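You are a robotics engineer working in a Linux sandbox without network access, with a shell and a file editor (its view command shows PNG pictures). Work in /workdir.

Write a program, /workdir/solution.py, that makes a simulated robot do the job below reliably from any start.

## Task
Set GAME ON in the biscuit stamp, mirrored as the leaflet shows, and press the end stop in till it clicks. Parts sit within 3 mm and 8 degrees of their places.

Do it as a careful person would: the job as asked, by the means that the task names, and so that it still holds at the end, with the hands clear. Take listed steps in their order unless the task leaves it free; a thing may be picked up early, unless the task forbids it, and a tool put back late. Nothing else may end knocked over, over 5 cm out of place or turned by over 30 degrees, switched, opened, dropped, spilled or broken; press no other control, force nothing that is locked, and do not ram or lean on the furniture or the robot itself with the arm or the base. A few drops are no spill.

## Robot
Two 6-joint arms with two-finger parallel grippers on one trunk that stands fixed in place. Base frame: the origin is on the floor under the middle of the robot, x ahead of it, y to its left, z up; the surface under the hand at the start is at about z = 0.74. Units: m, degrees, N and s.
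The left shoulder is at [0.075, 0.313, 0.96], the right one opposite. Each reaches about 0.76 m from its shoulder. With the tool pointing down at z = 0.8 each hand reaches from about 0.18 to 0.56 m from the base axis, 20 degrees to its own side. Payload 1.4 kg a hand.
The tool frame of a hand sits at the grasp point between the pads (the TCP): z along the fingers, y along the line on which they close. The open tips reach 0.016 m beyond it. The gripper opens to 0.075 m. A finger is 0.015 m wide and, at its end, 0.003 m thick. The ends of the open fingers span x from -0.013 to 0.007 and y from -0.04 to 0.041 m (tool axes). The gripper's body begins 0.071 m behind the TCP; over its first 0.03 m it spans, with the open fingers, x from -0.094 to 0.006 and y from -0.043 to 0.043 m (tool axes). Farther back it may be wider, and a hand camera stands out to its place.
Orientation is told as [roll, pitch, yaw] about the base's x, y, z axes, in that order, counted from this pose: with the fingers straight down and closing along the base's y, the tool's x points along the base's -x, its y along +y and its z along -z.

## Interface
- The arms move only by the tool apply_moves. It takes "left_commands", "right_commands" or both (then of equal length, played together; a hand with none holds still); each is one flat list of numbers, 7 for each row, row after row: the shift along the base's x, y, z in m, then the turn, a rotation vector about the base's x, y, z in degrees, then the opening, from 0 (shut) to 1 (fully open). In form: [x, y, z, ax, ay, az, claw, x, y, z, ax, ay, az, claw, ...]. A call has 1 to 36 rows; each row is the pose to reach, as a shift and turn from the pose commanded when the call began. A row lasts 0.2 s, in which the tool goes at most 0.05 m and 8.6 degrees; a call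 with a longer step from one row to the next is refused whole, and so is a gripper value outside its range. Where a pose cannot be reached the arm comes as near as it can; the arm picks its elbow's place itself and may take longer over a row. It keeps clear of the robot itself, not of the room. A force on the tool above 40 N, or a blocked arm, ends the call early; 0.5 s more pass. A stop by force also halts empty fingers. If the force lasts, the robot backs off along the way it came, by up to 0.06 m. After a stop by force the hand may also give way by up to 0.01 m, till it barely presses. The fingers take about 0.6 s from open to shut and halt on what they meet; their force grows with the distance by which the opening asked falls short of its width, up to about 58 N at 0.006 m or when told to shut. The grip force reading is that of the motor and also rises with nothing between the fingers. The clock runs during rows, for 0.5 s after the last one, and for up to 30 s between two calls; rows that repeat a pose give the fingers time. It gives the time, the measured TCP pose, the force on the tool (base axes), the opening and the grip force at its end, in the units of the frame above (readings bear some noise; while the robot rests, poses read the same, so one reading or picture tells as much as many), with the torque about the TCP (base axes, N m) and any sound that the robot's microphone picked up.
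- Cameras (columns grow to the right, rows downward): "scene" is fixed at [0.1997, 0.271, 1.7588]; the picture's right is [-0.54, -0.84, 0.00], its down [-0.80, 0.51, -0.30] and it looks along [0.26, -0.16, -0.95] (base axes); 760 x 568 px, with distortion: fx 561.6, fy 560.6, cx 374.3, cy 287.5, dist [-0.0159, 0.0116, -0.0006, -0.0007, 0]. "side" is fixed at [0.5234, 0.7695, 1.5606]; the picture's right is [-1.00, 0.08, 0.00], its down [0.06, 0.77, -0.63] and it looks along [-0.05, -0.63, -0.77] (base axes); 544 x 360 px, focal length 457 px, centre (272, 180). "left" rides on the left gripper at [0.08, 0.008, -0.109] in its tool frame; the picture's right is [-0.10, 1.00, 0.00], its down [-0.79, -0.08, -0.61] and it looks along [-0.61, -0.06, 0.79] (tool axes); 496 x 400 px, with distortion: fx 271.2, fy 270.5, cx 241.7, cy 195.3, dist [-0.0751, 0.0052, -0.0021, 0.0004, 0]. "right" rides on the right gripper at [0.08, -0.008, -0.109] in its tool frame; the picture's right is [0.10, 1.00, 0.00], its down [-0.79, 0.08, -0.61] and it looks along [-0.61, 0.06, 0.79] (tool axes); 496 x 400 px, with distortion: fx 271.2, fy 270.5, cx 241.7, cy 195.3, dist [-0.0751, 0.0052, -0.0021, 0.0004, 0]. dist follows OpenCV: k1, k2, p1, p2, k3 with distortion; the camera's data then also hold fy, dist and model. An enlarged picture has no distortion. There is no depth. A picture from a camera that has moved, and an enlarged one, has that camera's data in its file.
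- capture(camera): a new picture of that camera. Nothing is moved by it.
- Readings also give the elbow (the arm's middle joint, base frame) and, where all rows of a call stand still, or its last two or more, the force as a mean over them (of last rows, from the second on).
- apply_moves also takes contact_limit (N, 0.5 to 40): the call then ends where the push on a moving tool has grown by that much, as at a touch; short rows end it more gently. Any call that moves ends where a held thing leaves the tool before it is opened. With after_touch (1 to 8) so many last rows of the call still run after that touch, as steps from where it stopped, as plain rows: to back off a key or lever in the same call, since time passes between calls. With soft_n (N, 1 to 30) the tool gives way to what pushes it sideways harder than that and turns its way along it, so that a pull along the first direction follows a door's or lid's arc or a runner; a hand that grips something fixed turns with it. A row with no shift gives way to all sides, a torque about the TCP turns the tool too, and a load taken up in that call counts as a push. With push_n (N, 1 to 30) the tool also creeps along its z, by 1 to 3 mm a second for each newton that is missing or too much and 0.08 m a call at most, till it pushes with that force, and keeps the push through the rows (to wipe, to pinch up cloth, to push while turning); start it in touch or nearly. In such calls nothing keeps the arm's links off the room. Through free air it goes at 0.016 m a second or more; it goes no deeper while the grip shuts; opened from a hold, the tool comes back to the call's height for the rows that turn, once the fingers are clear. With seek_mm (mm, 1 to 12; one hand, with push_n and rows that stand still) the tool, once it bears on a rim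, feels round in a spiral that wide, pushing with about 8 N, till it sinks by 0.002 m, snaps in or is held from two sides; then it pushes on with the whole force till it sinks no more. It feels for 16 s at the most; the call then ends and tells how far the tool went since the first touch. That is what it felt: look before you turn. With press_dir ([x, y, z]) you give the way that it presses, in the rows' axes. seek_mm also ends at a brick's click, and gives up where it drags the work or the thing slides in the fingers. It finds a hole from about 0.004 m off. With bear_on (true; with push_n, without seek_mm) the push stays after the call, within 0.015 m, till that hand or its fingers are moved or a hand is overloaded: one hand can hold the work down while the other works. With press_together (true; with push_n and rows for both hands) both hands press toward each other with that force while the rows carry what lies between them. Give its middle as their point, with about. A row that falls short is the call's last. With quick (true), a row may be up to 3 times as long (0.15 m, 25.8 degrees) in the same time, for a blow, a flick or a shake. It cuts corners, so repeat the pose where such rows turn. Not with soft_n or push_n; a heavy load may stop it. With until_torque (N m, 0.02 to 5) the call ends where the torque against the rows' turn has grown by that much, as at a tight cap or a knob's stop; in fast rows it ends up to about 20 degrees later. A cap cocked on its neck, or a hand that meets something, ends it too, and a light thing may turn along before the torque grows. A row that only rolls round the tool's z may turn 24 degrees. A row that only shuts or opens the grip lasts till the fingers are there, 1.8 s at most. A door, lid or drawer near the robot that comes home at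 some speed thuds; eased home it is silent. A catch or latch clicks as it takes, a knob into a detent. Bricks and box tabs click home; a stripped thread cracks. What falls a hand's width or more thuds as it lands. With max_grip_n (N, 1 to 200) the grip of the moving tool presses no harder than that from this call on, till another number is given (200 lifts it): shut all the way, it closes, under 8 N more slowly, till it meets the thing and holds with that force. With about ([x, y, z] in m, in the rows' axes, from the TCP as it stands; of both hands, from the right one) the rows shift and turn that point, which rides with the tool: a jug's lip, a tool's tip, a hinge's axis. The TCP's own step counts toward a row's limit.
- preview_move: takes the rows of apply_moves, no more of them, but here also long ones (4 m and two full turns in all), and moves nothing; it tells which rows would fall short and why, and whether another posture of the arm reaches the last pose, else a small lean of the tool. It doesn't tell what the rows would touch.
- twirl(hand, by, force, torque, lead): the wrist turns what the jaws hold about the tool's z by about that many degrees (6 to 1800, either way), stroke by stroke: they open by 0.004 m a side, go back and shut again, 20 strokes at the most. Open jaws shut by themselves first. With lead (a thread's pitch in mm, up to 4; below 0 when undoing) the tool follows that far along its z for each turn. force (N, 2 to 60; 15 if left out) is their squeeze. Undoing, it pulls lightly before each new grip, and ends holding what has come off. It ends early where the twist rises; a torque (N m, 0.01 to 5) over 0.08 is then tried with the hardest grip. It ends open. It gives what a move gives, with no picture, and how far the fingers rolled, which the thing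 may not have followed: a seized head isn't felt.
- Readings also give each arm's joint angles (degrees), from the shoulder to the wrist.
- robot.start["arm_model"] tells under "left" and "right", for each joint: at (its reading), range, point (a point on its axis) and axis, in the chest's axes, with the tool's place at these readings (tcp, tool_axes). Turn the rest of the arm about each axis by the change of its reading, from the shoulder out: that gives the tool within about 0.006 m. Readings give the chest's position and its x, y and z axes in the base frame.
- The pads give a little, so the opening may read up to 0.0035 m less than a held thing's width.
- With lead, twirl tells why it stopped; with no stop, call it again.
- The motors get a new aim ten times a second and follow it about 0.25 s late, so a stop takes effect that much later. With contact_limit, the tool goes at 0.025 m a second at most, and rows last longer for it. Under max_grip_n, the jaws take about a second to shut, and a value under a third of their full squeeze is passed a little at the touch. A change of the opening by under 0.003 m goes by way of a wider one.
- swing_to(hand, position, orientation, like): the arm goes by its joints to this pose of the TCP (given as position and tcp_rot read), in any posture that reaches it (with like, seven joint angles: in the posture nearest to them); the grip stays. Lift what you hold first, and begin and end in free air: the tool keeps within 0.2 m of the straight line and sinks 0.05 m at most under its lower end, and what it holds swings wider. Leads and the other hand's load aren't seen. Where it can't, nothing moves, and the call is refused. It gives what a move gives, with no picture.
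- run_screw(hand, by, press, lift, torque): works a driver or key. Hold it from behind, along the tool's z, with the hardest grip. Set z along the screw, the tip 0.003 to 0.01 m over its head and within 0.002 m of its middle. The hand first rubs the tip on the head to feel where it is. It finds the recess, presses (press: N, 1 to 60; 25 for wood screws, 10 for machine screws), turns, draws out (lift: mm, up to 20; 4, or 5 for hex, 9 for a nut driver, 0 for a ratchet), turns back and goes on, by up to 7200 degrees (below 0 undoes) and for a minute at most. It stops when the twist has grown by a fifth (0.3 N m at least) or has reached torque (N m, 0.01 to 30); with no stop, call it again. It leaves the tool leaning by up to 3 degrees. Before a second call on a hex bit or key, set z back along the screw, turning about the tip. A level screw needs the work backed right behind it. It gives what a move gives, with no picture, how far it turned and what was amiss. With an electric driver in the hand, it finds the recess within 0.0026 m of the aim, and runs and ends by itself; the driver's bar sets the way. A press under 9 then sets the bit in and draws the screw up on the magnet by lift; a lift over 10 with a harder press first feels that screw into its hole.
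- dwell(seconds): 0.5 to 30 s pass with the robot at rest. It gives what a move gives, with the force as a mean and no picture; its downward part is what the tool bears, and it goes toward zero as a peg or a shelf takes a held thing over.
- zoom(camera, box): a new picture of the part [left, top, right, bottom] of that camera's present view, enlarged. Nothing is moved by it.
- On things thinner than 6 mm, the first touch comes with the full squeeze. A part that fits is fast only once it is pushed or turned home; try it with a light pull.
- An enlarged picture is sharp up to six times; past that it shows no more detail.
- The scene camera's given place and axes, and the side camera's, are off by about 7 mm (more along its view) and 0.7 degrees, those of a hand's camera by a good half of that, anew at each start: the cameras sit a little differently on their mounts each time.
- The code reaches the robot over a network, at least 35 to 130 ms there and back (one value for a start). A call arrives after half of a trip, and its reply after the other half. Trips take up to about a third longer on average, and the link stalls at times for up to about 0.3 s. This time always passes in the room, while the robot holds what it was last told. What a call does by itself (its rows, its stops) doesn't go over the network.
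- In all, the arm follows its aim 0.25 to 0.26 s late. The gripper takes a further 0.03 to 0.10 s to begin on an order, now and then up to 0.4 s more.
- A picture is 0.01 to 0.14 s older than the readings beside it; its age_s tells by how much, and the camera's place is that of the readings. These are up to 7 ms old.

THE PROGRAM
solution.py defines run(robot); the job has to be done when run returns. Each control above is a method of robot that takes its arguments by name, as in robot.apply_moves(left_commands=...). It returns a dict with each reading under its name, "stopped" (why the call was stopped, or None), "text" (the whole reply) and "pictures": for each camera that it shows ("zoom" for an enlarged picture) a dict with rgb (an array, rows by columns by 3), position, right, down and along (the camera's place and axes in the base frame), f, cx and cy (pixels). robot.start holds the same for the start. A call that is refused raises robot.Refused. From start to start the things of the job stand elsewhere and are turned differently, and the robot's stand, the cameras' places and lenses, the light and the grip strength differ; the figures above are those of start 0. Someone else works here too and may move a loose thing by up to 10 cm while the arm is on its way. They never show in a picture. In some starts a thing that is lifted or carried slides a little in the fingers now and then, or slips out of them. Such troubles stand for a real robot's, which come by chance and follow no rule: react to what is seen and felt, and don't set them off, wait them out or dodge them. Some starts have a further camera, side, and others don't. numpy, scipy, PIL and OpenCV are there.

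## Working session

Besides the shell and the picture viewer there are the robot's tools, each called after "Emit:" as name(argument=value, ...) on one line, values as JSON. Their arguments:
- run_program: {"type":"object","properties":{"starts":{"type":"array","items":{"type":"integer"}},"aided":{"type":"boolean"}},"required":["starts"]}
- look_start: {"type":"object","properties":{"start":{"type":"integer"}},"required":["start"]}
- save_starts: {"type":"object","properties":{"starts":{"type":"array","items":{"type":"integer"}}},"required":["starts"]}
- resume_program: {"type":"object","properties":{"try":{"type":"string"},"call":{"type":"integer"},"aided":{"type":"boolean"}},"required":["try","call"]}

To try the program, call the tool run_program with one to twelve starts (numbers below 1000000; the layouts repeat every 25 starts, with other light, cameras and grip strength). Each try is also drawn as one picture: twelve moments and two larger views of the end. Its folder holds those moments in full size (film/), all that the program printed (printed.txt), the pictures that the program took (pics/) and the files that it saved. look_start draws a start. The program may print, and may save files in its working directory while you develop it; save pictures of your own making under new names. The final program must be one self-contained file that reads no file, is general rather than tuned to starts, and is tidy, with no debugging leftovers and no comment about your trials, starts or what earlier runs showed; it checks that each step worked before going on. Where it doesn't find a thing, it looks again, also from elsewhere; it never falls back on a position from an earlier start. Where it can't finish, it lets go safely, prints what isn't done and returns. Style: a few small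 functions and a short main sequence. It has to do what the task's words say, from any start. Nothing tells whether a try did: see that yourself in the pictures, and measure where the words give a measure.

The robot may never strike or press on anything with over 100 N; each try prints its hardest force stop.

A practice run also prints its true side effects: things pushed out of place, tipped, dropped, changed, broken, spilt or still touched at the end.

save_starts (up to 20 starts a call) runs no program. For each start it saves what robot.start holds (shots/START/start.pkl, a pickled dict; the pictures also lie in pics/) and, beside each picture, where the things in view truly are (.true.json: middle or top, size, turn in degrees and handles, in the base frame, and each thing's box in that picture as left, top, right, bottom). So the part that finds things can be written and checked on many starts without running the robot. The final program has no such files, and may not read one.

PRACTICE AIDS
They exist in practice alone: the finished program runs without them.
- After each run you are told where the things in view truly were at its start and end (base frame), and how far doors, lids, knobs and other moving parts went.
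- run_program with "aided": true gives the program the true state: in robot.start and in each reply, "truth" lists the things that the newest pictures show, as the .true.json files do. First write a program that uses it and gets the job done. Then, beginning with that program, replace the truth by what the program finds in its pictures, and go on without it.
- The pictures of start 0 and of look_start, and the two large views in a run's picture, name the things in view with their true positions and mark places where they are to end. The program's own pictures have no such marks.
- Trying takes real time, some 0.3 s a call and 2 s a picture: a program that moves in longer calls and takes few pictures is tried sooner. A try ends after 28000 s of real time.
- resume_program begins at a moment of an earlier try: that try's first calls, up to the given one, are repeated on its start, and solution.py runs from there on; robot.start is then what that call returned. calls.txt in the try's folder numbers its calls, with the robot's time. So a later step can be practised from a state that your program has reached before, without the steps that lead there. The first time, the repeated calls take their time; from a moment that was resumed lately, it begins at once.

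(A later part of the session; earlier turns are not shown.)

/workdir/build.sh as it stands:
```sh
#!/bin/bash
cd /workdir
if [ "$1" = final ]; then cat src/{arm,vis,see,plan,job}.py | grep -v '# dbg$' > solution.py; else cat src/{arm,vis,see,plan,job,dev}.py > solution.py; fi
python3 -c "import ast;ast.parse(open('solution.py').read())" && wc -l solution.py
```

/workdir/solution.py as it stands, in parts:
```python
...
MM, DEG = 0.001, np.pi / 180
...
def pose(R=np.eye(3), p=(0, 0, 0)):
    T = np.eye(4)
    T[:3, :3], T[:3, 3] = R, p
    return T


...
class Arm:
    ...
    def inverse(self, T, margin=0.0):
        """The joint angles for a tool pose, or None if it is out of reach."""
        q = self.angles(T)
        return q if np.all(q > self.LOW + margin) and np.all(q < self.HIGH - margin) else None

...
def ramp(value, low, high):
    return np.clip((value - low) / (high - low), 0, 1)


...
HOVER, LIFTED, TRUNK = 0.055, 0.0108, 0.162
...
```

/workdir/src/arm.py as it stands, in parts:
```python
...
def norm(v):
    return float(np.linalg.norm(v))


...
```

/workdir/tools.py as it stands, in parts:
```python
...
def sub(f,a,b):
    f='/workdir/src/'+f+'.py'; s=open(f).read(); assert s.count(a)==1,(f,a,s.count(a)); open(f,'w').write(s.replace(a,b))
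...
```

```bash
cd /workdir && grep -n "def ramp" -A3 src/*.py && python3 - <<'E'
from tools import sub
sub('plan',"""    farther = pose(T[:3, :3], T[:3, 3] + shift + 0.03 * (T[:3, 3] - arm.base) * (1, 1, 0) + HOVER * Z)
""","""    elbow = min(joints[0][2], joints[1][2])
""")
sub('plan',"2 * (arm.inverse(farther) is None))","2 * ramp(elbow, -30 * DEG, -48 * DEG))")
E
./build.sh final && python3 tidy.py | head -1; grep -n -E 'dbg|note\(|truth|pickle' solution.py; diff solution.py solution_final_034.py
```

```text
src/vis.py:100:def ramp(value, low, high):
src/vis.py-101-    return np.clip((value - low) / (high - low), 0, 1)
src/vis.py-102-
src/vis.py-103-
1430 solution.py
False 120 0
1d0
< import copy
356d354
< BEYOND = box((100, 400), (-200, 200), (-1, 0), "white")
424,434c422,427
<     def sample(self, pixels):
<         """The colours at these pixels; nan outside the picture."""
<         pixels = pixels.astype(np.float32)
<         return cv2.remap(self.rgb, pixels[..., 0], pixels[..., 1], cv2.INTER_LINEAR, borderValue=(np.nan,) * 3)
< 
<     def without(self, shapes):
<         """This view with nan where these shapes are."""
<         view = copy.deepcopy(self)
<         for part, T in placed(shapes):
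<             fill(view.rgb, self.project(apply(T, part.corners)), (np.nan,) * 3)
<         return view
---
>     def sample(self, pixels, hidden=()):
>         """The colours at these pixels; nan outside the picture and behind the hidden shapes."""
>         rgb, pixels = self.rgb.copy() if hidden else self.rgb, pixels.astype(np.float32)
>         for part, T in placed(hidden):
>             fill(rgb, self.project(apply(T, part.corners)), (np.nan,) * 3)
>         return cv2.remap(rgb, pixels[..., 0], pixels[..., 1], cv2.INTER_LINEAR, borderValue=(np.nan,) * 3)
461c454
< def search(view, parts, T, radius, yaws, grain, riders=()):
---
> def search(view, parts, T, radius, yaws, grain, riders=(), hidden=()):
473c466
<     rgb = view.sample(view.project(grid))
---
>     rgb = view.sample(view.project(grid), hidden)
544,545c537,538
<     shown = np.isfinite(view.sample(np.stack([pixels - 4 * across, pixels + 4 * across]))).all((0, 2))
<     seen = shown & (depth > 0.03) & (ranges[2] > depth - 0.02 * MM) & ~hidden[0] & ~hidden[1]
---
>     inside = np.all((pixels > 3) & (pixels < np.array(view.rgb.shape[1::-1]) - 4), axis=1) & (depth > 0.03)
>     seen = inside & (ranges[2] > depth - 0.02 * MM) & ~hidden[0] & ~hidden[1]
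577d569
<     gate *= np.isfinite(rgb[:, 6:, 0])
713,714c705
<     rgb = view.without([(SHAPES["leaflet"], leaflet)]).sample(view.project(GRID))
<     mask = view.likeness(rgb, paint).astype(np.float32)
---
>     mask = view.likeness(view.sample(view.project(GRID), [(SHAPES["leaflet"], leaflet)]), paint).astype(np.float32)
726,727c717
<     """The best fit of the stamp within a radius and some turns of a guess; one far from it counts for less.
<     Its outline may be lost against something white beyond the bay."""
---
>     """The best fit of the stamp within a radius and some turns of a guess."""
732,734c722
<         others = [*loaded(T, tiles), *hidden, ([BEYOND], T)]
<         share = max(share, fit(view, SHAPES["stamp"], T, doubt, others, (0.6,), prior)[0] - 0.05)
<         return share - min(0.02 * norm(difference(T, guess)[:3] / doubt[:3]) ** 2, 0.2), T
---
>         return share - min(0.02 * (difference(T, guess)[2] / doubt[2]) ** 2, 0.2), T
736d723
<     view = view.without(hidden)
740c727
<         _, T = search(view, SHAPES["stamp"], guess, radius, yaws, 1.5 * MM, riders)
---
>         _, T = search(view, SHAPES["stamp"], guess, radius, yaws, 1.5 * MM, riders, hidden)
911c898
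<     elbow = min(joints[0][2], joints[1][2])
---
>     farther = pose(T[:3, :3], T[:3, 3] + shift + 0.03 * (T[:3, 3] - arm.base) * (1, 1, 0) + HOVER * Z)
922c909
<             + 5 * ramp(behind, -0.035, 0) + 2 * ramp(elbow, -30 * DEG, -48 * DEG))
---
>             + 5 * ramp(behind, -0.035, 0) + 2 * (arm.inverse(farther) is None))
1152c1139
<         score, found = search(view.without(fingers), SHAPES[name], T, radius or 0.01, yaws * DEG, 0.7 * MM)
---
>         score, found = search(view, SHAPES[name], T, radius or 0.01, yaws * DEG, 0.7 * MM, hidden=fingers)
```

```bash
cd /workdir && cp -r src src_035 && cp solution.py solution_final_035.py
```

```text
(no output)
```

Emit:
run_program(starts=[242,245,238,227,233,222,223,224,225,226,229,230], aided=false)

```text
start 242: the program ran to its end; ended at 1127 s after 660 calls; force stops 0; side effects: none; picture: runs/036_start242/film.png
truly, at the start (base frame, m): biscuit stamp middle [0.464, -0.065, 0.756], turned -12.0 degrees; purple letter tile middle [0.487, 0.052, 0.75], turned -110.0 degrees; blue letter tile middle [0.451, 0.388, 0.75], turned 43.0 degrees; blank tile middle [0.422, 0.055, 0.749], turned 138.0 degrees; green letter tile middle [0.461, -0.197, 0.754], turned 63.0 degrees; pink letter tile middle [0.597, 0.093, 0.75], turned 91.0 degrees; orange letter tile middle [0.566, -0.195, 0.754], turned -114.0 degrees; red letter tile middle [0.578, 0.024, 0.75], turned -174.0 degrees; end stop middle [0.376, -0.2, 0.749], turned -122.0 degrees; brown letter tile middle [0.469, -0.27, 0.754], turned -98.0 degrees; cream tile tray middle [0.505, -0.22, 0.745], turned -90.0 degrees; teal letter tile middle [0.493, 0.254, 0.754], turned -86.0 degrees; grey tile tray middle [0.493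, 0.254, 0.745], turned -86.0 degrees; folded blue t-shirt middle [0.492, 0.771, 0.771], turned -89.0 degrees
truly, at the end (base frame, m): biscuit stamp middle [0.462, -0.068, 0.756], turned -14.0 degrees; purple letter tile middle [0.391, -0.05, 0.768], turned 166.0 degrees; blue letter tile middle [0.41, -0.055, 0.768], turned -14.0 degrees; blank tile middle [0.429, -0.06, 0.767], turned 166.0 degrees; green letter tile middle [0.449, -0.064, 0.768], turned -14.0 degrees; pink letter tile middle [0.468, -0.07, 0.768], turned -14.0 degrees; orange letter tile middle [0.488, -0.074, 0.768], turned -14.0 degrees; red letter tile middle [0.507, -0.079, 0.768], turned -14.0 degrees; end stop middle [0.531, -0.085, 0.767], turned 166.0 degrees; brown letter tile middle [0.469, -0.27, 0.754], turned -98.0 degrees; teal letter tile middle [0.493, 0.254, 0.754], turned -86.0 degrees; grey tile tray middle [0.493, 0.254, 0.745], turned -86.0 degrees; cream tile tray middle [0.505, -0.22, 0.745], turned -90.0 degrees
GAME ON is set and the end stop has clicked in.

start 245: the program ran to its end; ended at 1134 s after 654 calls; force stops 0; side effects: none; picture: runs/036_start245/film.png
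truly, at the start (base frame, m): biscuit stamp middle [0.48, -0.053, 0.756], turned -6.0 degrees; purple letter tile middle [0.621, -0.295, 0.75], turned -21.0 degrees; blue letter tile middle [0.456, 0.084, 0.75], turned -142.0 degrees; blank tile middle [0.619, 0.264, 0.749], turned -50.0 degrees; green letter tile middle [0.402, -0.124, 0.75], turned 172.0 degrees; pink letter tile middle [0.338, 0.154, 0.75], turned 62.0 degrees; orange letter tile middle [0.448, 0.014, 0.75], turned 93.0 degrees; red letter tile middle [0.513, 0.031, 0.75], turned 41.0 degrees; end stop middle [0.552, 0.104, 0.749], turned -42.0 degrees; brown letter tile middle [0.469, -0.27, 0.754], turned -98.0 degrees; teal letter tile middle [0.505, 0.25, 0.754], turned -90.0 degrees; cream tile tray middle [0.505, -0.22, 0.745], turned -90.0 degrees; grey tile tray middle [0.505, 0.25, 0.745], turned -90.0 degrees
truly, at the end (base frame, m): biscuit stamp middle [0.48, -0.054, 0.756], turned -7.0 degrees; purple letter tile middle [0.407, -0.045, 0.768], turned -6.0 degrees; blue letter tile middle [0.427, -0.048, 0.768], turned 174.0 degrees; blank tile middle [0.447, -0.05, 0.767], turned 174.0 degrees; green letter tile middle [0.467, -0.053, 0.768], turned -6.0 degrees; pink letter tile middle [0.487, -0.055, 0.768], turned -6.0 degrees; orange letter tile middle [0.506, -0.058, 0.768], turned -6.0 degrees; red letter tile middle [0.526, -0.06, 0.768], turned -6.0 degrees; end stop middle [0.55, -0.063, 0.767], turned 173.0 degrees; brown letter tile middle [0.469, -0.27, 0.754], turned -98.0 degrees; teal letter tile middle [0.505, 0.25, 0.754], turned -90.0 degrees; grey tile tray middle [0.505, 0.25, 0.745], turned -90.0 degrees; cream tile tray middle [0.505, -0.22, 0.745],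 turned -90.0 degrees
GAME ON is set and the end stop has clicked in.

start 238: the program ran to its end; ended at 966 s after 619 calls; force stops 0; side effects: none; picture: runs/036_start238/film.png
truly, at the start (base frame, m): biscuit stamp middle [0.4, -0.066, 0.756], turned 12.0 degrees; purple letter tile middle [0.558, -0.406, 0.75], turned 23.0 degrees; blue letter tile middle [0.353, 0.119, 0.75], turned -70.0 degrees; blank tile middle [0.547, -0.057, 0.749], turned -123.0 degrees; green letter tile middle [0.462, -0.391, 0.75], turned 84.0 degrees; pink letter tile middle [0.518, 0.035, 0.75], turned 127.0 degrees; orange letter tile middle [0.564, -0.308, 0.754], turned 21.0 degrees; red letter tile middle [0.308, 0.235, 0.75], turned 115.0 degrees; end stop middle [0.569, -0.124, 0.749], turned -160.0 degrees; brown letter tile middle [0.468, -0.311, 0.754], turned -99.0 degrees; cream tile tray middle [0.505, -0.262, 0.745], turned -91.0 degrees; teal letter tile middle [0.53, 0.192, 0.754], turned -90.0 degrees; grey tile tray middle [0.53, 0.192, 0.745], turned -90.0 degrees
truly, at the end (base frame, m): biscuit stamp middle [0.4, -0.064, 0.756], turned 13.0 degrees; purple letter tile middle [0.328, -0.081, 0.768], turned -167.0 degrees; blue letter tile middle [0.348, -0.076, 0.768], turned -167.0 degrees; blank tile middle [0.367, -0.072, 0.767], turned -167.0 degrees; green letter tile middle [0.387, -0.068, 0.768], turned 13.0 degrees; pink letter tile middle [0.406, -0.063, 0.768], turned 13.0 degrees; orange letter tile middle [0.426, -0.058, 0.768], turned 13.0 degrees; red letter tile middle [0.446, -0.055, 0.768], turned 13.0 degrees; end stop middle [0.469, -0.049, 0.767], turned -166.0 degrees; brown letter tile middle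 [0.468, -0.311, 0.754], turned -99.0 degrees; cream tile tray middle [0.505, -0.262, 0.745], turned -91.0 degrees; teal letter tile middle [0.53, 0.192, 0.754], turned -90.0 degrees; grey tile tray middle [0.53, 0.192, 0.745], turned -90.0 degrees
GAME ON is set and the end stop has clicked in.

start 227: the program ran to its end; ended at 1130 s after 638 calls; force stops 0; side effects: none; picture: runs/036_start227/film.png
truly, at the start (base frame, m): biscuit stamp middle [0.446, 0.098, 0.756], turned -2.0 degrees; purple letter tile middle [0.455, -0.037, 0.75], turned -157.0 degrees; blue letter tile middle [0.539, -0.022, 0.75], turned 27.0 degrees; blank tile middle [0.571, 0.175, 0.749], turned -38.0 degrees; green letter tile middle [0.473, 0.019, 0.75], turned -138.0 degrees; pink letter tile middle [0.621, 0.362, 0.75], turned -157.0 degrees; orange letter tile middle [0.404, -0.099, 0.75], turned 90.0 degrees; red letter tile middle [0.351, 0.295, 0.75], turned 0.0 degrees; end stop middle [0.44, -0.149, 0.753], turned 9.0 degrees; brown letter tile middle [0.469, -0.22, 0.754], turned -98.0 degrees; cream tile tray middle [0.505, -0.17, 0.745], turned -90.0 degrees; teal letter tile middle [0.5, 0.306, 0.754], turned -93.0 degrees; grey tile tray middle [0.5, 0.306, 0.745], turned -93.0 degrees
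truly, at the end (base frame, m): biscuit stamp middle [0.442, 0.097, 0.756], turned -1.0 degrees; purple letter tile middle [0.368, 0.099, 0.768], turned 179.0 degrees; blue letter tile middle [0.388, 0.098, 0.768], turned -1.0 degrees; blank tile middle [0.408, 0.098, 0.767], turned -1.0 degrees; green letter tile middle [0.428, 0.097, 0.768], turned -1.0 degrees; pink letter tile middle [0.448, 0.097, 0.768], turned -1.0 degrees; orange letter tile middle [0.468, 0.096, 0.768], turned -1.0 degrees; red letter tile middle [0.488, 0.096, 0.768], turned -1.0 degrees; end stop middle [0.513, 0.095, 0.767], turned -1.0 degrees; brown letter tile middle [0.469, -0.22, 0.754], turned -98.0 degrees; teal letter tile middle [0.5, 0.306, 0.754], turned -93.0 degrees; grey tile tray middle [0.5, 0.306, 0.745], turned -93.0 degrees; cream tile tray middle [0.505, -0.17, 0.745], turned -90.0 degrees
stop: the stamp is not where it was seen
GAME ON is set and the end stop has clicked in.

start 233: the program ran to its end; ended at 950 s after 558 calls; force stops 0; side effects: none; picture: runs/036_start233/film.png
truly, at the start (base frame, m): biscuit stamp middle [0.362, 0.077, 0.756], turned -24.0 degrees; purple letter tile middle [0.408, -0.022, 0.75], turned -14.0 degrees; blue letter tile middle [0.554, 0.438, 0.75], turned -170.0 degrees; blank tile middle [0.596, 0.303, 0.753], turned 165.0 degrees; green letter tile middle [0.524, -0.302, 0.75], turned -176.0 degrees; pink letter tile middle [0.378, 0.405, 0.75], turned 6.0 degrees; orange letter tile middle [0.58, 0.008, 0.75], turned 36.0 degrees; red letter tile middle [0.454, 0.438, 0.75], turned 141.0 degrees; end stop middle [0.536, 0.115, 0.749], turned 167.0 degrees; brown letter tile middle [0.469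, -0.22, 0.754], turned -98.0 degrees; teal letter tile middle [0.529, 0.296, 0.754], turned -95.0 degrees; cream tile tray middle [0.505, -0.17, 0.745], turned -90.0 degrees; grey tile tray middle [0.529, 0.296, 0.745], turned -95.0 degrees; stamp leaflet middle [0.762, 0.099, 0.873], turned -97.0 degrees
truly, at the end (base frame, m): biscuit stamp middle [0.361, 0.078, 0.756], turned -24.0 degrees; purple letter tile middle [0.293, 0.108, 0.768], turned -24.0 degrees; blue letter tile middle [0.311, 0.099, 0.768], turned 156.0 degrees; blank tile middle [0.33, 0.091, 0.767], turned 156.0 degrees; green letter tile middle [0.348, 0.083, 0.768], turned -24.0 degrees; pink letter tile middle [0.366, 0.075, 0.768], turned -24.0 degrees; orange letter tile middle [0.385, 0.067, 0.768], turned -24.0 degrees; red letter tile middle [0.403, 0.059, 0.768], turned -24.0 degrees; end stop middle [0.426, 0.05, 0.767], turned 157.0 degrees; brown letter tile middle [0.469, -0.22, 0.754], turned -98.0 degrees; teal letter tile middle [0.529, 0.296, 0.754], turned -95.0 degrees; grey tile tray middle [0.529, 0.296, 0.745], turned -95.0 degrees; cream tile tray middle [0.505, -0.17, 0.745], turned -90.0 degrees
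GAME ON is set and the end stop has clicked in.

start 222: the program ran to its end; ended at 1094 s after 616 calls; force stops 0; side effects: none; picture: runs/036_start222/film.png
truly, at the start (base frame, m): biscuit stamp middle [0.431, -0.01, 0.756], turned 9.0 degrees; purple letter tile middle [0.445, 0.091, 0.75], turned 36.0 degrees; blue letter tile middle [0.459, 0.166, 0.75], turned -59.0 degrees; blank tile middle [0.625, 0.131, 0.749], turned 76.0 degrees; green letter tile middle [0.502, 0.11, 0.75], turned -99.0 degrees; pink letter tile middle [0.576, 0.181, 0.75], turned -95.0 degrees; orange letter tile middle [0.623, 0.07, 0.75], turned 100.0 degrees; red letter tile middle [0.562, 0.067, 0.75], turned 6.0 degrees; end stop middle [0.595, -0.201, 0.753], turned 115.0 degrees; brown letter tile middle [0.519, -0.22, 0.754], turned -98.0 degrees; cream tile tray middle [0.555, -0.17, 0.745], turned -90.0 degrees; teal letter tile middle [0.57, 0.312, 0.754], turned -91.0 degrees; grey tile tray middle [0.57, 0.312, 0.745], turned -91.0 degrees
truly, at the end (base frame, m): biscuit stamp middle [0.437, -0.01, 0.756], turned 8.0 degrees; purple letter tile middle [0.364, -0.021, 0.768], turned 8.0 degrees; blue letter tile middle [0.384, -0.018, 0.768], turned 8.0 degrees; blank tile middle [0.404, -0.016, 0.767], turned 8.0 degrees; green letter tile middle [0.423, -0.013, 0.768], turned 8.0 degrees; pink letter tile middle [0.443, -0.01, 0.768], turned 8.0 degrees; orange letter tile middle [0.463, -0.007, 0.768], turned 8.0 degrees; red letter tile middle [0.483, -0.004, 0.768], turned 8.0 degrees; end stop middle [0.507, -0.001, 0.767], turned 7.0 degrees; brown letter tile middle [0.519, -0.22, 0.754], turned -98.0 degrees; teal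 letter tile middle [0.57, 0.312, 0.754], turned -91.0 degrees; grey tile tray middle [0.57, 0.312, 0.745], turned -91.0 degrees; cream tile tray middle [0.555, -0.17, 0.745], turned -90.0 degrees
E: it is not where it was seen
GAME ON is set and the end stop has clicked in.

start 223: the program ran to its end; ended at 998 s after 589 calls; force stops 0; side effects: none; picture: runs/036_start223/film.png
truly, at the start (base frame, m): biscuit stamp middle [0.412, 0.106, 0.756], turned 0.0 degrees; purple letter tile middle [0.551, 0.114, 0.75], turned 100.0 degrees; blue letter tile middle [0.554, 0.193, 0.75], turned -65.0 degrees; blank tile middle [0.501, 0.485, 0.749], turned -130.0 degrees; green letter tile middle [0.388, 0.025, 0.75], turned 67.0 degrees; pink letter tile middle [0.67, 0.439, 0.75], turned 1.0 degrees; orange letter tile middle [0.448, -0.059, 0.754], turned -32.0 degrees; red letter tile middle [0.444, 0.188, 0.75], turned 15.0 degrees; end stop middle [0.452, -0.234, 0.749], turned -22.0 degrees; brown letter tile middle [0.466, -0.171, 0.754], turned -102.0 degrees; teal letter tile middle [0.487, 0.346, 0.754], turned -91.0 degrees; grey tile tray middle [0.487, 0.346, 0.745], turned -91.0 degrees; cream tile tray middle [0.506, -0.124, 0.745], turned -94.0 degrees; folded blue t-shirt middle [0.492, 0.871, 0.771], turned -89.0 degrees; folded navy t-shirt middle [0.495, 0.875, 0.75], turned -91.0 degrees
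truly, at the end (base frame, m): biscuit stamp middle [0.413, 0.107, 0.756], turned 0.0 degrees; purple letter tile middle [0.339, 0.107, 0.768], turned 0.0 degrees; blue letter tile middle [0.359, 0.107, 0.768], turned -180.0 degrees; blank tile middle [0.379, 0.107, 0.767], turned -180.0 degrees; green letter tile middle [0.399, 0.107, 0.768], turned 0.0 degrees; pink letter tile middle [0.419, 0.107, 0.768], turned 0.0 degrees; orange letter tile middle [0.439, 0.107, 0.768], turned 0.0 degrees; red letter tile middle [0.459, 0.107, 0.768], turned 0.0 degrees; end stop middle [0.484, 0.108, 0.767], turned 0.0 degrees; teal letter tile middle [0.487, 0.346, 0.754], turned -91.0 degrees; grey tile tray middle [0.487, 0.346, 0.745], turned -91.0 degrees; brown letter tile middle [0.466, -0.171, 0.754], turned -102.0 degrees; cream tile tray middle [0.506, -0.124, 0.745], turned -94.0 degrees
GAME ON is set and the end stop has clicked in.

start 224: the program ran to its end; ended at 1026 s after 590 calls; force stops 0; side effects: none; picture: runs/036_start224/film.png
truly, at the start (base frame, m): biscuit stamp middle [0.502, 0.103, 0.756], turned 145.0 degrees; purple letter tile middle [0.669, -0.236, 0.75], turned -6.0 degrees; blue letter tile middle [0.635, 0.093, 0.75], turned 158.0 degrees; blank tile middle [0.525, 0.416, 0.749], turned -172.0 degrees; green letter tile middle [0.557, -0.311, 0.75], turned -129.0 degrees; pink letter tile middle [0.515, 0.343, 0.754], turned -28.0 degrees; orange letter tile middle [0.461, -0.016, 0.75], turned 83.0 degrees; red letter tile middle [0.642, 0.437, 0.75], turned 131.0 degrees; end stop middle [0.505, -0.099, 0.753], turned -15.0 degrees; brown letter tile middle [0.519, -0.22, 0.754], turned -98.0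 degrees; cream tile tray middle [0.555, -0.17, 0.745], turned -90.0 degrees; teal letter tile middle [0.555, 0.3, 0.754], turned -90.0 degrees; grey tile tray middle [0.555, 0.3, 0.745], turned -90.0 degrees
truly, at the end (base frame, m): biscuit stamp middle [0.503, 0.103, 0.756], turned 145.0 degrees; purple letter tile middle [0.564, 0.061, 0.768], turned 145.0 degrees; blue letter tile middle [0.547, 0.072, 0.768], turned 145.0 degrees; blank tile middle [0.531, 0.083, 0.767], turned 145.0 degrees; green letter tile middle [0.515, 0.095, 0.768], turned 145.0 degrees; pink letter tile middle [0.498, 0.107, 0.768], turned 145.0 degrees; orange letter tile middle [0.482, 0.118, 0.768], turned 145.0 degrees; red letter tile middle [0.466, 0.13, 0.768], turned 145.0 degrees; end stop middle [0.445, 0.144, 0.767], turned -34.0 degrees; brown letter tile middle [0.519, -0.22, 0.754], turned -98.0 degrees; teal letter tile middle [0.555, 0.3, 0.754], turned -90.0 degrees; grey tile tray middle [0.555, 0.3, 0.745], turned -90.0 degrees; cream tile tray middle [0.555, -0.17, 0.745], turned -90.0 degrees
GAME ON is set and the end stop has clicked in.

start 225: the program ran to its end; ended at 1058 s after 618 calls; force stops 0; side effects: none; picture: runs/036_start225/film.png
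truly, at the start (base frame, m): biscuit stamp middle [0.551, 0.072, 0.756], turned -96.0 degrees; purple letter tile middle [0.36, 0.064, 0.75], turned -64.0 degrees; blue letter tile middle [0.377, 0.3, 0.75], turned -41.0 degrees; blank tile middle [0.619, 0.424, 0.749], turned 49.0 degrees; green letter tile middle [0.448, 0.109, 0.75], turned -111.0 degrees; pink letter tile middle [0.58, 0.225, 0.754], turned 119.0 degrees; orange letter tile middle [0.463, -0.028, 0.75], turned -179.0 degrees; red letter tile middle [0.369, 0.371, 0.75], turned -130.0 degrees; end stop middle [0.41, -0.108, 0.749], turned 172.0 degrees; teal letter tile middle [0.568, 0.29, 0.754], turned -90.0 degrees; grey tile tray middle [0.568, 0.29, 0.745], turned -90.0 degrees; brown letter tile middle [0.52, -0.23, 0.754], turned -96.0 degrees; cream tile tray middle [0.554, -0.178, 0.745], turned -88.0 degrees
truly, at the end (base frame, m): biscuit stamp middle [0.551, 0.073, 0.756], turned -97.0 degrees; purple letter tile middle [0.559, 0.146, 0.768], turned -97.0 degrees; blue letter tile middle [0.558, 0.126, 0.768], turned -97.0 degrees; blank tile middle [0.555, 0.106, 0.767], turned 83.0 degrees; green letter tile middle [0.553, 0.086, 0.768], turned -97.0 degrees; pink letter tile middle [0.55, 0.066, 0.768], turned -97.0 degrees; orange letter tile middle [0.548, 0.046, 0.768], turned -97.0 degrees; red letter tile middle [0.545, 0.027, 0.768], turned -97.0 degrees; end stop middle [0.542, 0.002, 0.767], turned -98.0 degrees; brown letter tile middle [0.52, -0.23, 0.754], turned -96.0 degrees; teal letter tile middle [0.568, 0.29, 0.754], turned -90.0 degrees; grey tile tray middle [0.568, 0.29, 0.745], turned -90.0 degrees; cream tile tray middle [0.554, -0.178, 0.745],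 turned -88.0 degrees
GAME ON is set and the end stop has clicked in.

start 226: the program ran to its end; ended at 1203 s after 632 calls; force stops 0; side effects: none; picture: runs/036_start226/film.png
truly, at the start (base frame, m): biscuit stamp middle [0.408, 0.091, 0.756], turned -180.0 degrees; purple letter tile middle [0.547, -0.309, 0.75], turned 43.0 degrees; blue letter tile middle [0.451, 0.232, 0.75], turned 161.0 degrees; blank tile middle [0.617, 0.29, 0.753], turned 133.0 degrees; green letter tile middle [0.544, -0.056, 0.75], turned -107.0 degrees; pink letter tile middle [0.353, 0.157, 0.75], turned 152.0 degrees; orange letter tile middle [0.415, -0.181, 0.75], turned -68.0 degrees; red letter tile middle [0.528, 0.226, 0.754], turned 156.0 degrees; end stop middle [0.671, -0.304, 0.749], turned -84.0 degrees; brown letter tile middle [0.519, -0.22, 0.754], turned -98.0 degrees; cream tile tray middle [0.555, -0.17, 0.745], turned -90.0 degrees; teal letter tile middle [0.555, 0.3, 0.754], turned -90.0 degrees; grey tile tray middle [0.555, 0.3, 0.745], turned -90.0 degrees
truly, at the end (base frame, m): biscuit stamp middle [0.408, 0.089, 0.756], turned -179.0 degrees; purple letter tile middle [0.482, 0.09, 0.768], turned 1.0 degrees; blue letter tile middle [0.462, 0.091, 0.768], turned -179.0 degrees; blank tile middle [0.442, 0.09, 0.767], turned -179.0 degrees; green letter tile middle [0.422, 0.09, 0.768], turned -179.0 degrees; pink letter tile middle [0.402, 0.09, 0.768], turned -179.0 degrees; orange letter tile middle [0.382, 0.089, 0.768], turned -179.0 degrees; red letter tile middle [0.362, 0.089, 0.768], turned -179.0 degrees; end stop middle [0.337, 0.088, 0.767], turned 2.0 degrees; brown letter tile middle [0.519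, -0.22, 0.754], turned -98.0 degrees; teal letter tile middle [0.555, 0.3, 0.754], turned -90.0 degrees; grey tile tray middle [0.555, 0.3, 0.745], turned -90.0 degrees; cream tile tray middle [0.555, -0.17, 0.745], turned -90.0 degrees
blank: it is not where it was seen
blank: it is not where it was seen
blank: it is not where it was seen
GAME ON is set and the end stop has clicked in.

start 229: the program ran to its end; ended at 1040 s after 630 calls; force stops 0; side effects: none; picture: runs/036_start229/film.png
truly, at the start (base frame, m): biscuit stamp middle [0.46, -0.051, 0.756], turned -93.0 degrees; purple letter tile middle [0.543, -0.128, 0.75], turned -87.0 degrees; blue letter tile middle [0.377, -0.109, 0.75], turned 97.0 degrees; blank tile middle [0.456, 0.24, 0.753], turned -30.0 degrees; green letter tile middle [0.593, -0.107, 0.75], turned -106.0 degrees; pink letter tile middle [0.45, 0.084, 0.75], turned 173.0 degrees; orange letter tile middle [0.369, 0.005, 0.75], turned 9.0 degrees; red letter tile middle [0.371, 0.196, 0.75], turned 52.0 degrees; end stop middle [0.463, -0.248, 0.753], turned -64.0 degrees; brown letter tile middle [0.469, -0.32, 0.754], turned -98.0 degrees; cream tile tray middle [0.505, -0.27, 0.745], turned -90.0 degrees; teal letter tile middle [0.511, 0.212, 0.754], turned -91.0 degrees; grey tile tray middle [0.511, 0.212, 0.745], turned -91.0 degrees; folded blue t-shirt middle [0.492, 0.721, 0.771], turned -89.0 degrees; folded navy t-shirt middle [0.495, 0.725, 0.75], turned -91.0 degrees
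truly, at the end (base frame, m): biscuit stamp middle [0.459, -0.05, 0.756], turned -94.0 degrees; purple letter tile middle [0.463, 0.024, 0.768], turned -94.0 degrees; blue letter tile middle [0.461, 0.004, 0.768], turned 86.0 degrees; blank tile middle [0.461, -0.016, 0.767], turned -94.0 degrees; green letter tile middle [0.459, -0.036, 0.768], turned -94.0 degrees; pink letter tile middle [0.458, -0.056, 0.768], turned -94.0 degrees; orange letter tile middle [0.456, -0.076, 0.768], turned -94.0 degrees; red letter tile middle [0.456, -0.096, 0.768], turned -94.0 degrees; end stop middle [0.454, -0.12, 0.767], turned 87.0 degrees; brown letter tile middle [0.469, -0.32, 0.754], turned -98.0 degrees; cream tile tray middle [0.505, -0.27, 0.745], turned -90.0 degrees; teal letter tile middle [0.511, 0.212, 0.754], turned -91.0 degrees; grey tile tray middle [0.511, 0.212, 0.745], turned -91.0 degrees
GAME ON is set and the end stop has clicked in.

start 230: the program ran to its end; ended at 1051 s after 599 calls; force stops 0; side effects: none; picture: runs/036_start230/film.png
truly, at the start (base frame, m): biscuit stamp middle [0.48, -0.058, 0.756], turned 177.0 degrees; purple letter tile middle [0.592, -0.293, 0.754], turned 142.0 degrees; blue letter tile middle [0.334, 0.238, 0.75], turned -4.0 degrees; blank tile middle [0.574, 0.237, 0.753], turned -95.0 degrees; green letter tile middle [0.659, 0.012, 0.75], turned -155.0 degrees; pink letter tile middle [0.599, 0.04, 0.75], turned -176.0 degrees; orange letter tile middle [0.535, -0.265, 0.754], turned 51.0 degrees; red letter tile middle [0.452, 0.309, 0.75], turned 159.0 degrees; end stop middle [0.613, -0.242, 0.753], turned -166.0 degrees; teal letter tile middle [0.555, 0.2, 0.754], turned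 -90.0 degrees; grey tile tray middle [0.555, 0.2, 0.745], turned -90.0 degrees; brown letter tile middle [0.521, -0.329, 0.754], turned -90.0 degrees; cream tile tray middle [0.551, -0.275, 0.745], turned -82.0 degrees
truly, at the end (base frame, m): biscuit stamp middle [0.481, -0.058, 0.756], turned 176.0 degrees; purple letter tile middle [0.555, -0.062, 0.768], turned 176.0 degrees; blue letter tile middle [0.535, -0.061, 0.768], turned -4.0 degrees; blank tile middle [0.515, -0.06, 0.767], turned 176.0 degrees; green letter tile middle [0.495, -0.058, 0.768], turned 176.0 degrees; pink letter tile middle [0.475, -0.057, 0.768], turned 176.0 degrees; orange letter tile middle [0.455, -0.055, 0.768], turned 176.0 degrees; red letter tile middle [0.435, -0.055, 0.768], turned 176.0 degrees; end stop middle [0.411, -0.053, 0.767], turned 176.0 degrees; brown letter tile middle [0.521, -0.329, 0.754], turned -90.0 degrees; cream tile tray middle [0.551, -0.275, 0.745], turned -82.0 degrees; teal letter tile middle [0.555, 0.2, 0.754], turned -90.0 degrees; grey tile tray middle [0.555, 0.2, 0.745], turned -90.0 degrees
N: something may have been moved
GAME ON is set and the end stop has clicked in.
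```

```bash
cd /workdir && ls runs/036_start242 && cat > chk.py <<'E'
import numpy as np
D={242:[(.462,-.068,-14),(.391,-.05,166),(.41,-.055,-14),(.429,-.06,166),(.449,-.064,-14),(.468,-.07,-14),(.488,-.074,-14),(.507,-.079,-14),(.531,-.085,166)],
245:[(.48,-.054,-7),(.407,-.045,-6),(.427,-.048,174),(.447,-.05,174),(.467,-.053,-6),(.487,-.055,-6),(.506,-.058,-6),(.526,-.06,-6),(.55,-.063,173)],
238:[(.4,-.064,13),(.328,-.081,-167),(.348,-.076,-167),(.367,-.072,-167),(.387,-.068,13),(.406,-.063,13),(.426,-.058,13),(.446,-.055,13),(.469,-.049,-166)],
227:[(.442,.097,-1),(.368,.099,179),(.388,.098,-1),(.408,.098,-1),(.428,.097,-1),(.448,.097,-1),(.468,.096,-1),(.488,.096,-1),(.513,.095,-1)],
233:[(.361,.078,-24),(.293,.108,-24),(.311,.099,156),(.33,.091,156),(.348,.083,-24),(.366,.075,-24),(.385,.067,-24),(.403,.059,-24),(.426,.05,157)],
222:[(.437,-.01,8),(.364,-.021,8),(.384,-.018,8),(.404,-.016,8),(.423,-.013,8),(.443,-.01,8),(.463,-.007,8),(.483,-.004,8),(.507,-.001,7)],
223:[(.413,.107,0),(.339,.107,0),(.359,.107,-180),(.379,.107,-180),(.399,.107,0),(.419,.107,0),(.439,.107,0),(.459,.107,0),(.484,.108,0)],
224:[(.503,.103,145),(.564,.061,145),(.547,.072,145),(.531,.083,145),(.515,.095,145),(.498,.107,145),(.482,.118,145),(.466,.13,145),(.445,.144,-34)],
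225:[(.551,.073,-97),(.559,.146,-97),(.558,.126,-97),(.555,.106,83),(.553,.086,-97),(.55,.066,-97),(.548,.046,-97),(.545,.027,-97),(.542,.002,-98)],
226:[(.408,.089,-179),(.482,.09,1),(.462,.091,-179),(.442,.09,-179),(.422,.09,-179),(.402,.09,-179),(.382,.089,-179),(.362,.089,-179),(.337,.088,2)],
229:[(.459,-.05,-94),(.463,.024,-94),(.461,.004,86),(.461,-.016,-94),(.459,-.036,-94),(.458,-.056,-94),(.456,-.076,-94),(.456,-.096,-94),(.454,-.12,87)],
230:[(.481,-.058,176),(.555,-.062,176),(.535,-.061,-4),(.515,-.06,176),(.495,-.058,176),(.475,-.057,176),(.455,-.055,176),(.435,-.055,176),(.411,-.053,176)]}
X=[-74,-54,-34,-14,6,26,46,70.5]; sym=[1,1,1,0,0,0,0,1]
def check(D):
  for k,v in D.items():
    s=v[0]; a=np.radians(s[2]); R=np.array([[np.cos(a),np.sin(a)],[-np.sin(a),np.cos(a)]])
    e=[np.linalg.norm(R@(np.array(t[:2])-s[:2])*1000-(x,0)) for t,x in zip(v[1:],X)]
    y=[abs((t[2]-s[2]+m/2)%m-m/2) for t,m in zip(v[1:],[180 if q else 360 for q in sym])]
    print(k,'max off %.1f mm, %.0f deg'%(max(e),max(y)))
if __name__=='__main__': check(D)
E
python3 chk.py
```

```text
calls.txt
film
film.png
pics
printed.txt
solution.py
242 max off 0.8 mm, 0 deg
245 max off 1.1 mm, 1 deg
238 max off 1.8 mm, 1 deg
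227 max off 0.9 mm, 0 deg
233 max off 1.2 mm, 1 deg
222 max off 1.4 mm, 1 deg
223 max off 1.1 mm, 0 deg
224 max off 0.9 mm, 1 deg
225 max off 1.2 mm, 1 deg
226 max off 1.1 mm, 1 deg
229 max off 1.8 mm, 1 deg
230 max off 1.2 mm, 0 deg
```

View /workdir/runs/036_start242/film.png

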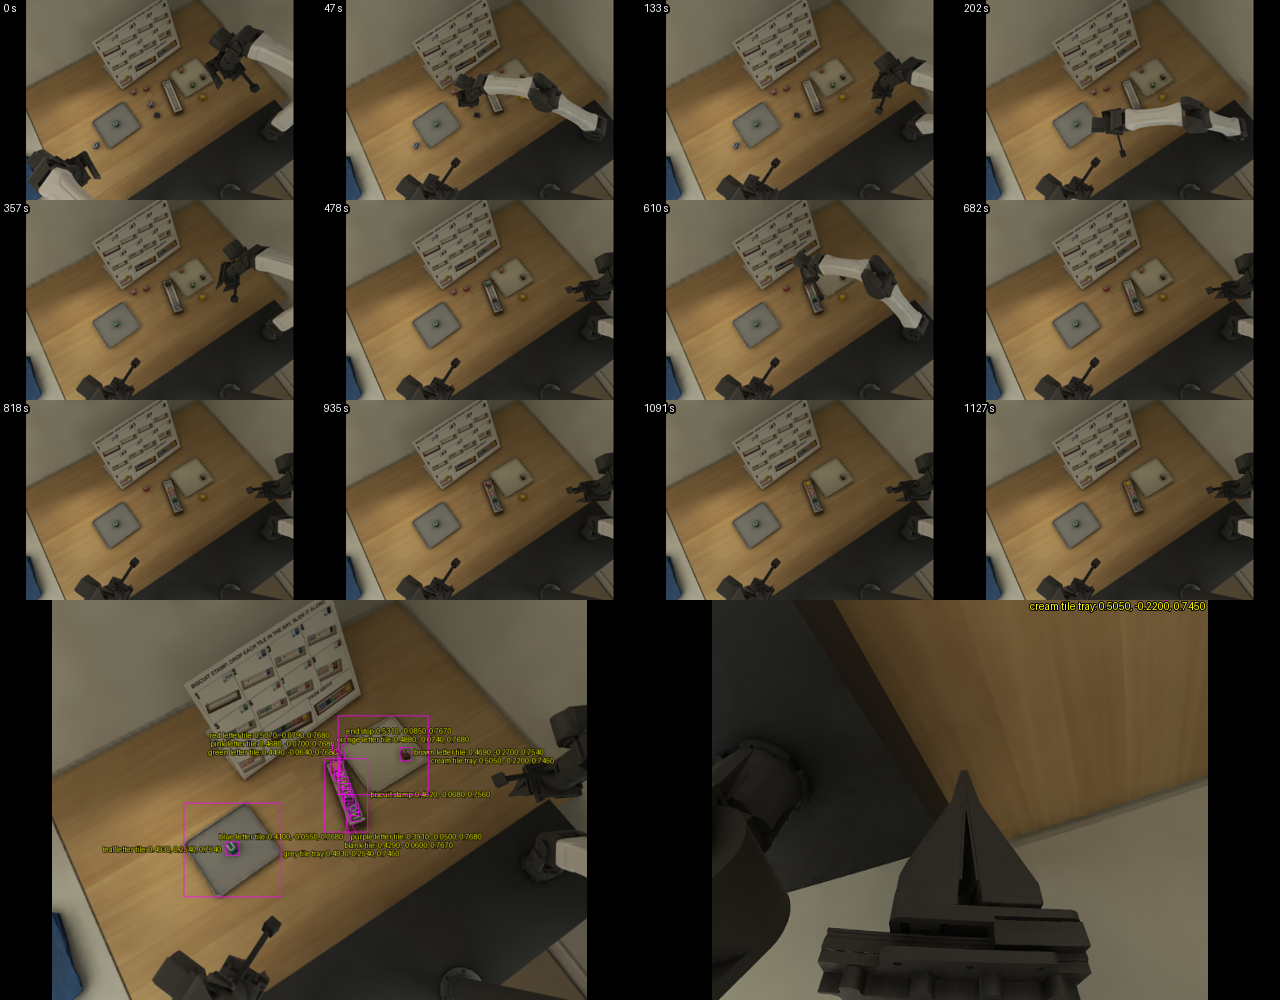

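View /workdir/runs/036_start226/film.png

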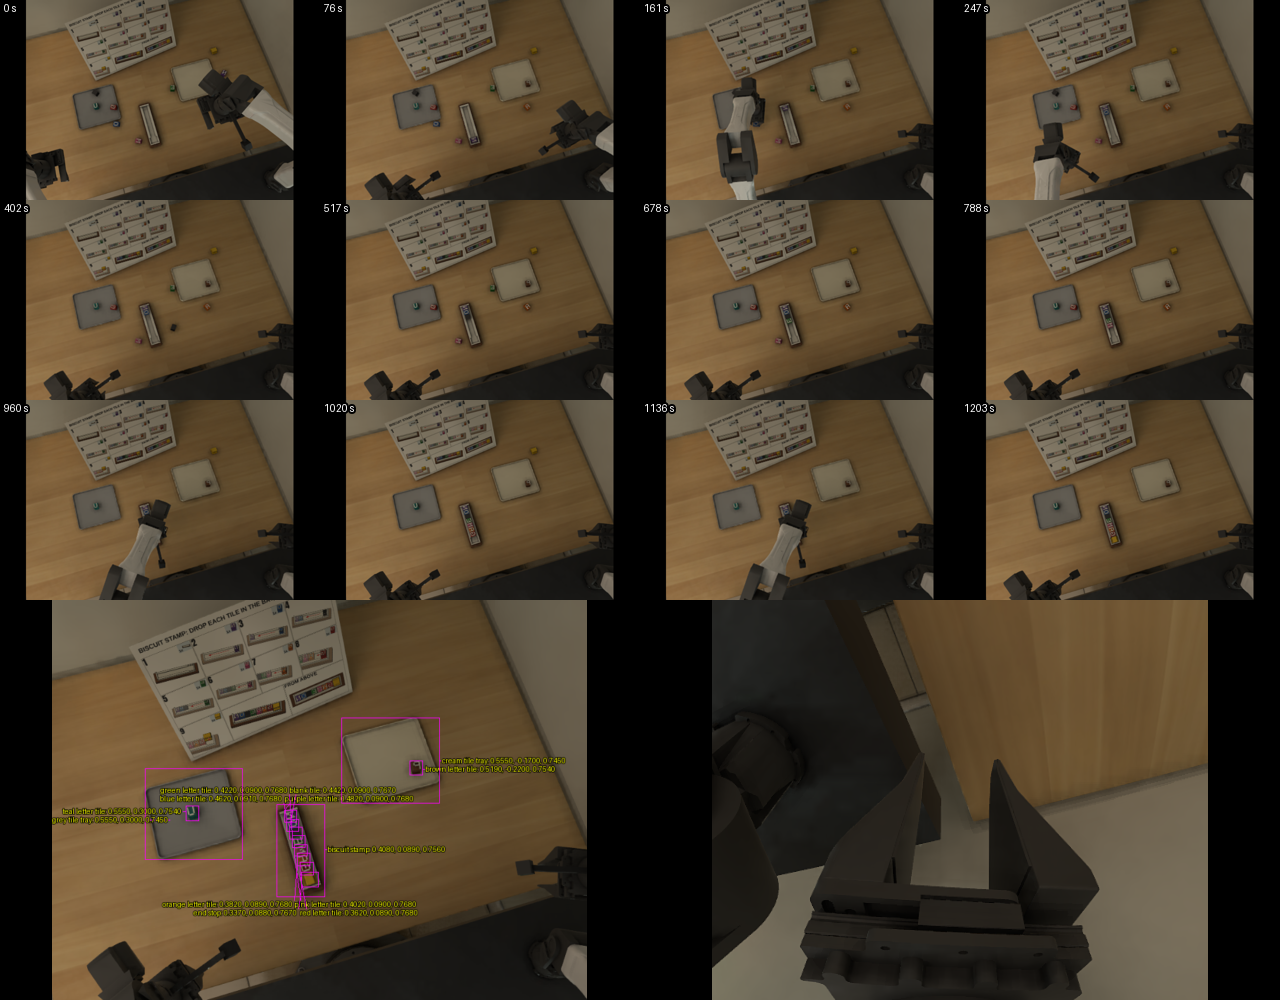

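```bash
cd /workdir && cat pv.py; cat runs/036_start226/printed.txt; sed -n 1,5p runs/036_start226/calls.txt; grep -n -E 'zoom|capture' runs/036_start226/calls.txt | sed -n 40,130p | cut -c1-110; ls runs/036_start226/pics | grep png | sort -n | sed -n 45,135p | tr '\n' ' '
```

```text
from tools import *
import sys
d=glob.glob('runs/'+sys.argv[1])[0]; ims=[]
for n in map(int,sys.argv[2:]):
    f=glob.glob(f'{d}/pics/{n:03d}_*.png')[0]; im=br(cv2.imread(f)[...,::-1]).copy(); cv2.putText(im,str(n),(8,30),0,1,(255,255,0),2); ims.append(im)
sheet(ims,'a.png',4,480)
blank: it is not where it was seen
blank: it is not where it was seen
blank: it is not where it was seen
GAME ON is set and the end stop has clicked in.
1 1.4 s swing_to
2 2.4 s apply_moves
3 2.5 s zoom
4 8.6 s apply_moves
5 9.7 s swing_to
105:105 180.0 s zoom
109:109 183.9 s zoom
114:114 195.9 s capture
115:115 196.0 s zoom
116:116 197.9 s zoom
119:119 210.8 s zoom
121:121 212.7 s zoom
127:127 219.0 s zoom
132:132 224.9 s zoom
134:134 226.6 s zoom
136:136 229.1 s zoom
138:138 232.0 s zoom
140:140 234.9 s zoom
145:145 251.0 s capture
146:146 251.1 s zoom
147:147 252.9 s zoom
148:148 256.1 s capture
149:149 256.2 s zoom
150:150 257.9 s zoom
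151:151 258.2 s zoom
152:152 258.4 s zoom
153:153 258.7 s zoom
154:154 259.0 s zoom
155:155 259.3 s zoom
158:158 276.5 s zoom
161:161 287.9 s capture
162:162 288.0 s zoom
163:163 289.8 s zoom
166:166 303.3 s zoom
169:169 314.7 s capture
170:170 314.8 s zoom
171:171 316.5 s zoom
174:174 329.9 s zoom
177:177 341.4 s capture
178:178 341.5 s zoom
179:179 343.4 s zoom
180:180 344.6 s capture
181:181 344.7 s zoom
182:182 345.5 s zoom
183:183 346.1 s zoom
186:186 359.8 s zoom
188:188 362.4 s zoom
190:190 363.8 s zoom
204:204 401.8 s capture
205:205 401.9 s zoom
206:206 403.7 s zoom
209:209 419.0 s zoom
211:211 420.8 s zoom
216:216 427.9 s zoom
218:218 434.8 s zoom
220:220 436.7 s zoom
225:225 441.8 s zoom
228:228 444.5 s zoom
231:231 447.2 s zoom
236:236 459.3 s capture
237:237 459.4 s zoom
238:238 460.0 s zoom
241:241 473.8 s zoom
243:243 476.2 s zoom
249:249 482.6 s zoom
254:254 488.1 s zoom
256:256 489.8 s zoom
258:258 492.3 s zoom
260:260 495.0 s zoom
262:262 497.3 s zoom
267:267 514.3 s capture
268:268 514.4 s zoom
269:269 516.3 s zoom
270:270 517.2 s capture
271:271 517.3 s zoom
272:272 519.3 s zoom
275:275 534.7 s zoom
277:277 536.8 s zoom
283:283 544.7 s zoom
292:292 571.1 s capture
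293:293 571.2 s zoom
294:294 573.0 s zoom
297:297 584.0 s zoom
299:299 585.9 s zoom
302:302 588.5 s zoom
308:308 596.4 s zoom
310:310 600.8 s zoom
312:312 602.7 s zoom
316:316 606.8 s zoom
318:318 608.3 s zoom
322:322 612.2 s zoom
327:327 624.1 s capture
328:328 624.2 s zoom
329:329 626.2 s zoom
332:332 638.2 s zoom
334:334 640.8 s zoom
130_zoom.png 136_scene.png 137_zoom.png 138_zoom.png 142_zoom.png 144_zoom.png 151_zoom.png 156_zoom.png 158_zoom.png 160_zoom.png 163_zoom.png 165_zoom.png 171_scene.png 172_zoom.png 173_zoom.png 174_scene.png 175_zoom.png 176_zoom.png 177_zoom.png 178_zoom.png 179_zoom.png 180_zoom.png 181_zoom.png 185_zoom.png 189_scene.png 190_zoom.png 191_zoom.png 195_zoom.png 198_scene.png 199_zoom.png 200_zoom.png 203_zoom.png 207_scene.png 208_zoom.png 209_zoom.png 210_side.png 211_zoom.png 212_zoom.png 213_zoom.png 217_zoom.png 219_zoom.png 221_zoom.png 237_scene.png 238_zoom.png 239_zoom.png 242_zoom.png 244_zoom.png 250_zoom.png 252_zoom.png 254_zoom.png 259_zoom.png 262_zoom.png 266_zoom.png 271_scene.png 272_zoom.png 273_zoom.png 276_zoom.png 278_zoom.png 284_zoom.png 290_zoom.png 292_zoom.png 294_zoom.png 296_zoom.png 298_zoom.png 304_scene.png 305_zoom.png 306_zoom.png 307_scene.png 308_zoom.png 309_zoom.png 312_zoom.png 314_zoom.png 321_zoom.png 330_scene.png 331_zoom.png 332_zoom.png 335_zoom.png 337_zoom.png 340_zoom.png 346_zoom.png 348_zoom.png 351_zoom.png 355_zoom.png 357_zoom.png 361_zoom.png 366_scene.png 367_zoom.png 368_zoom.png 371_zoom.png 373_zoom.png 379_zoom.png 
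```

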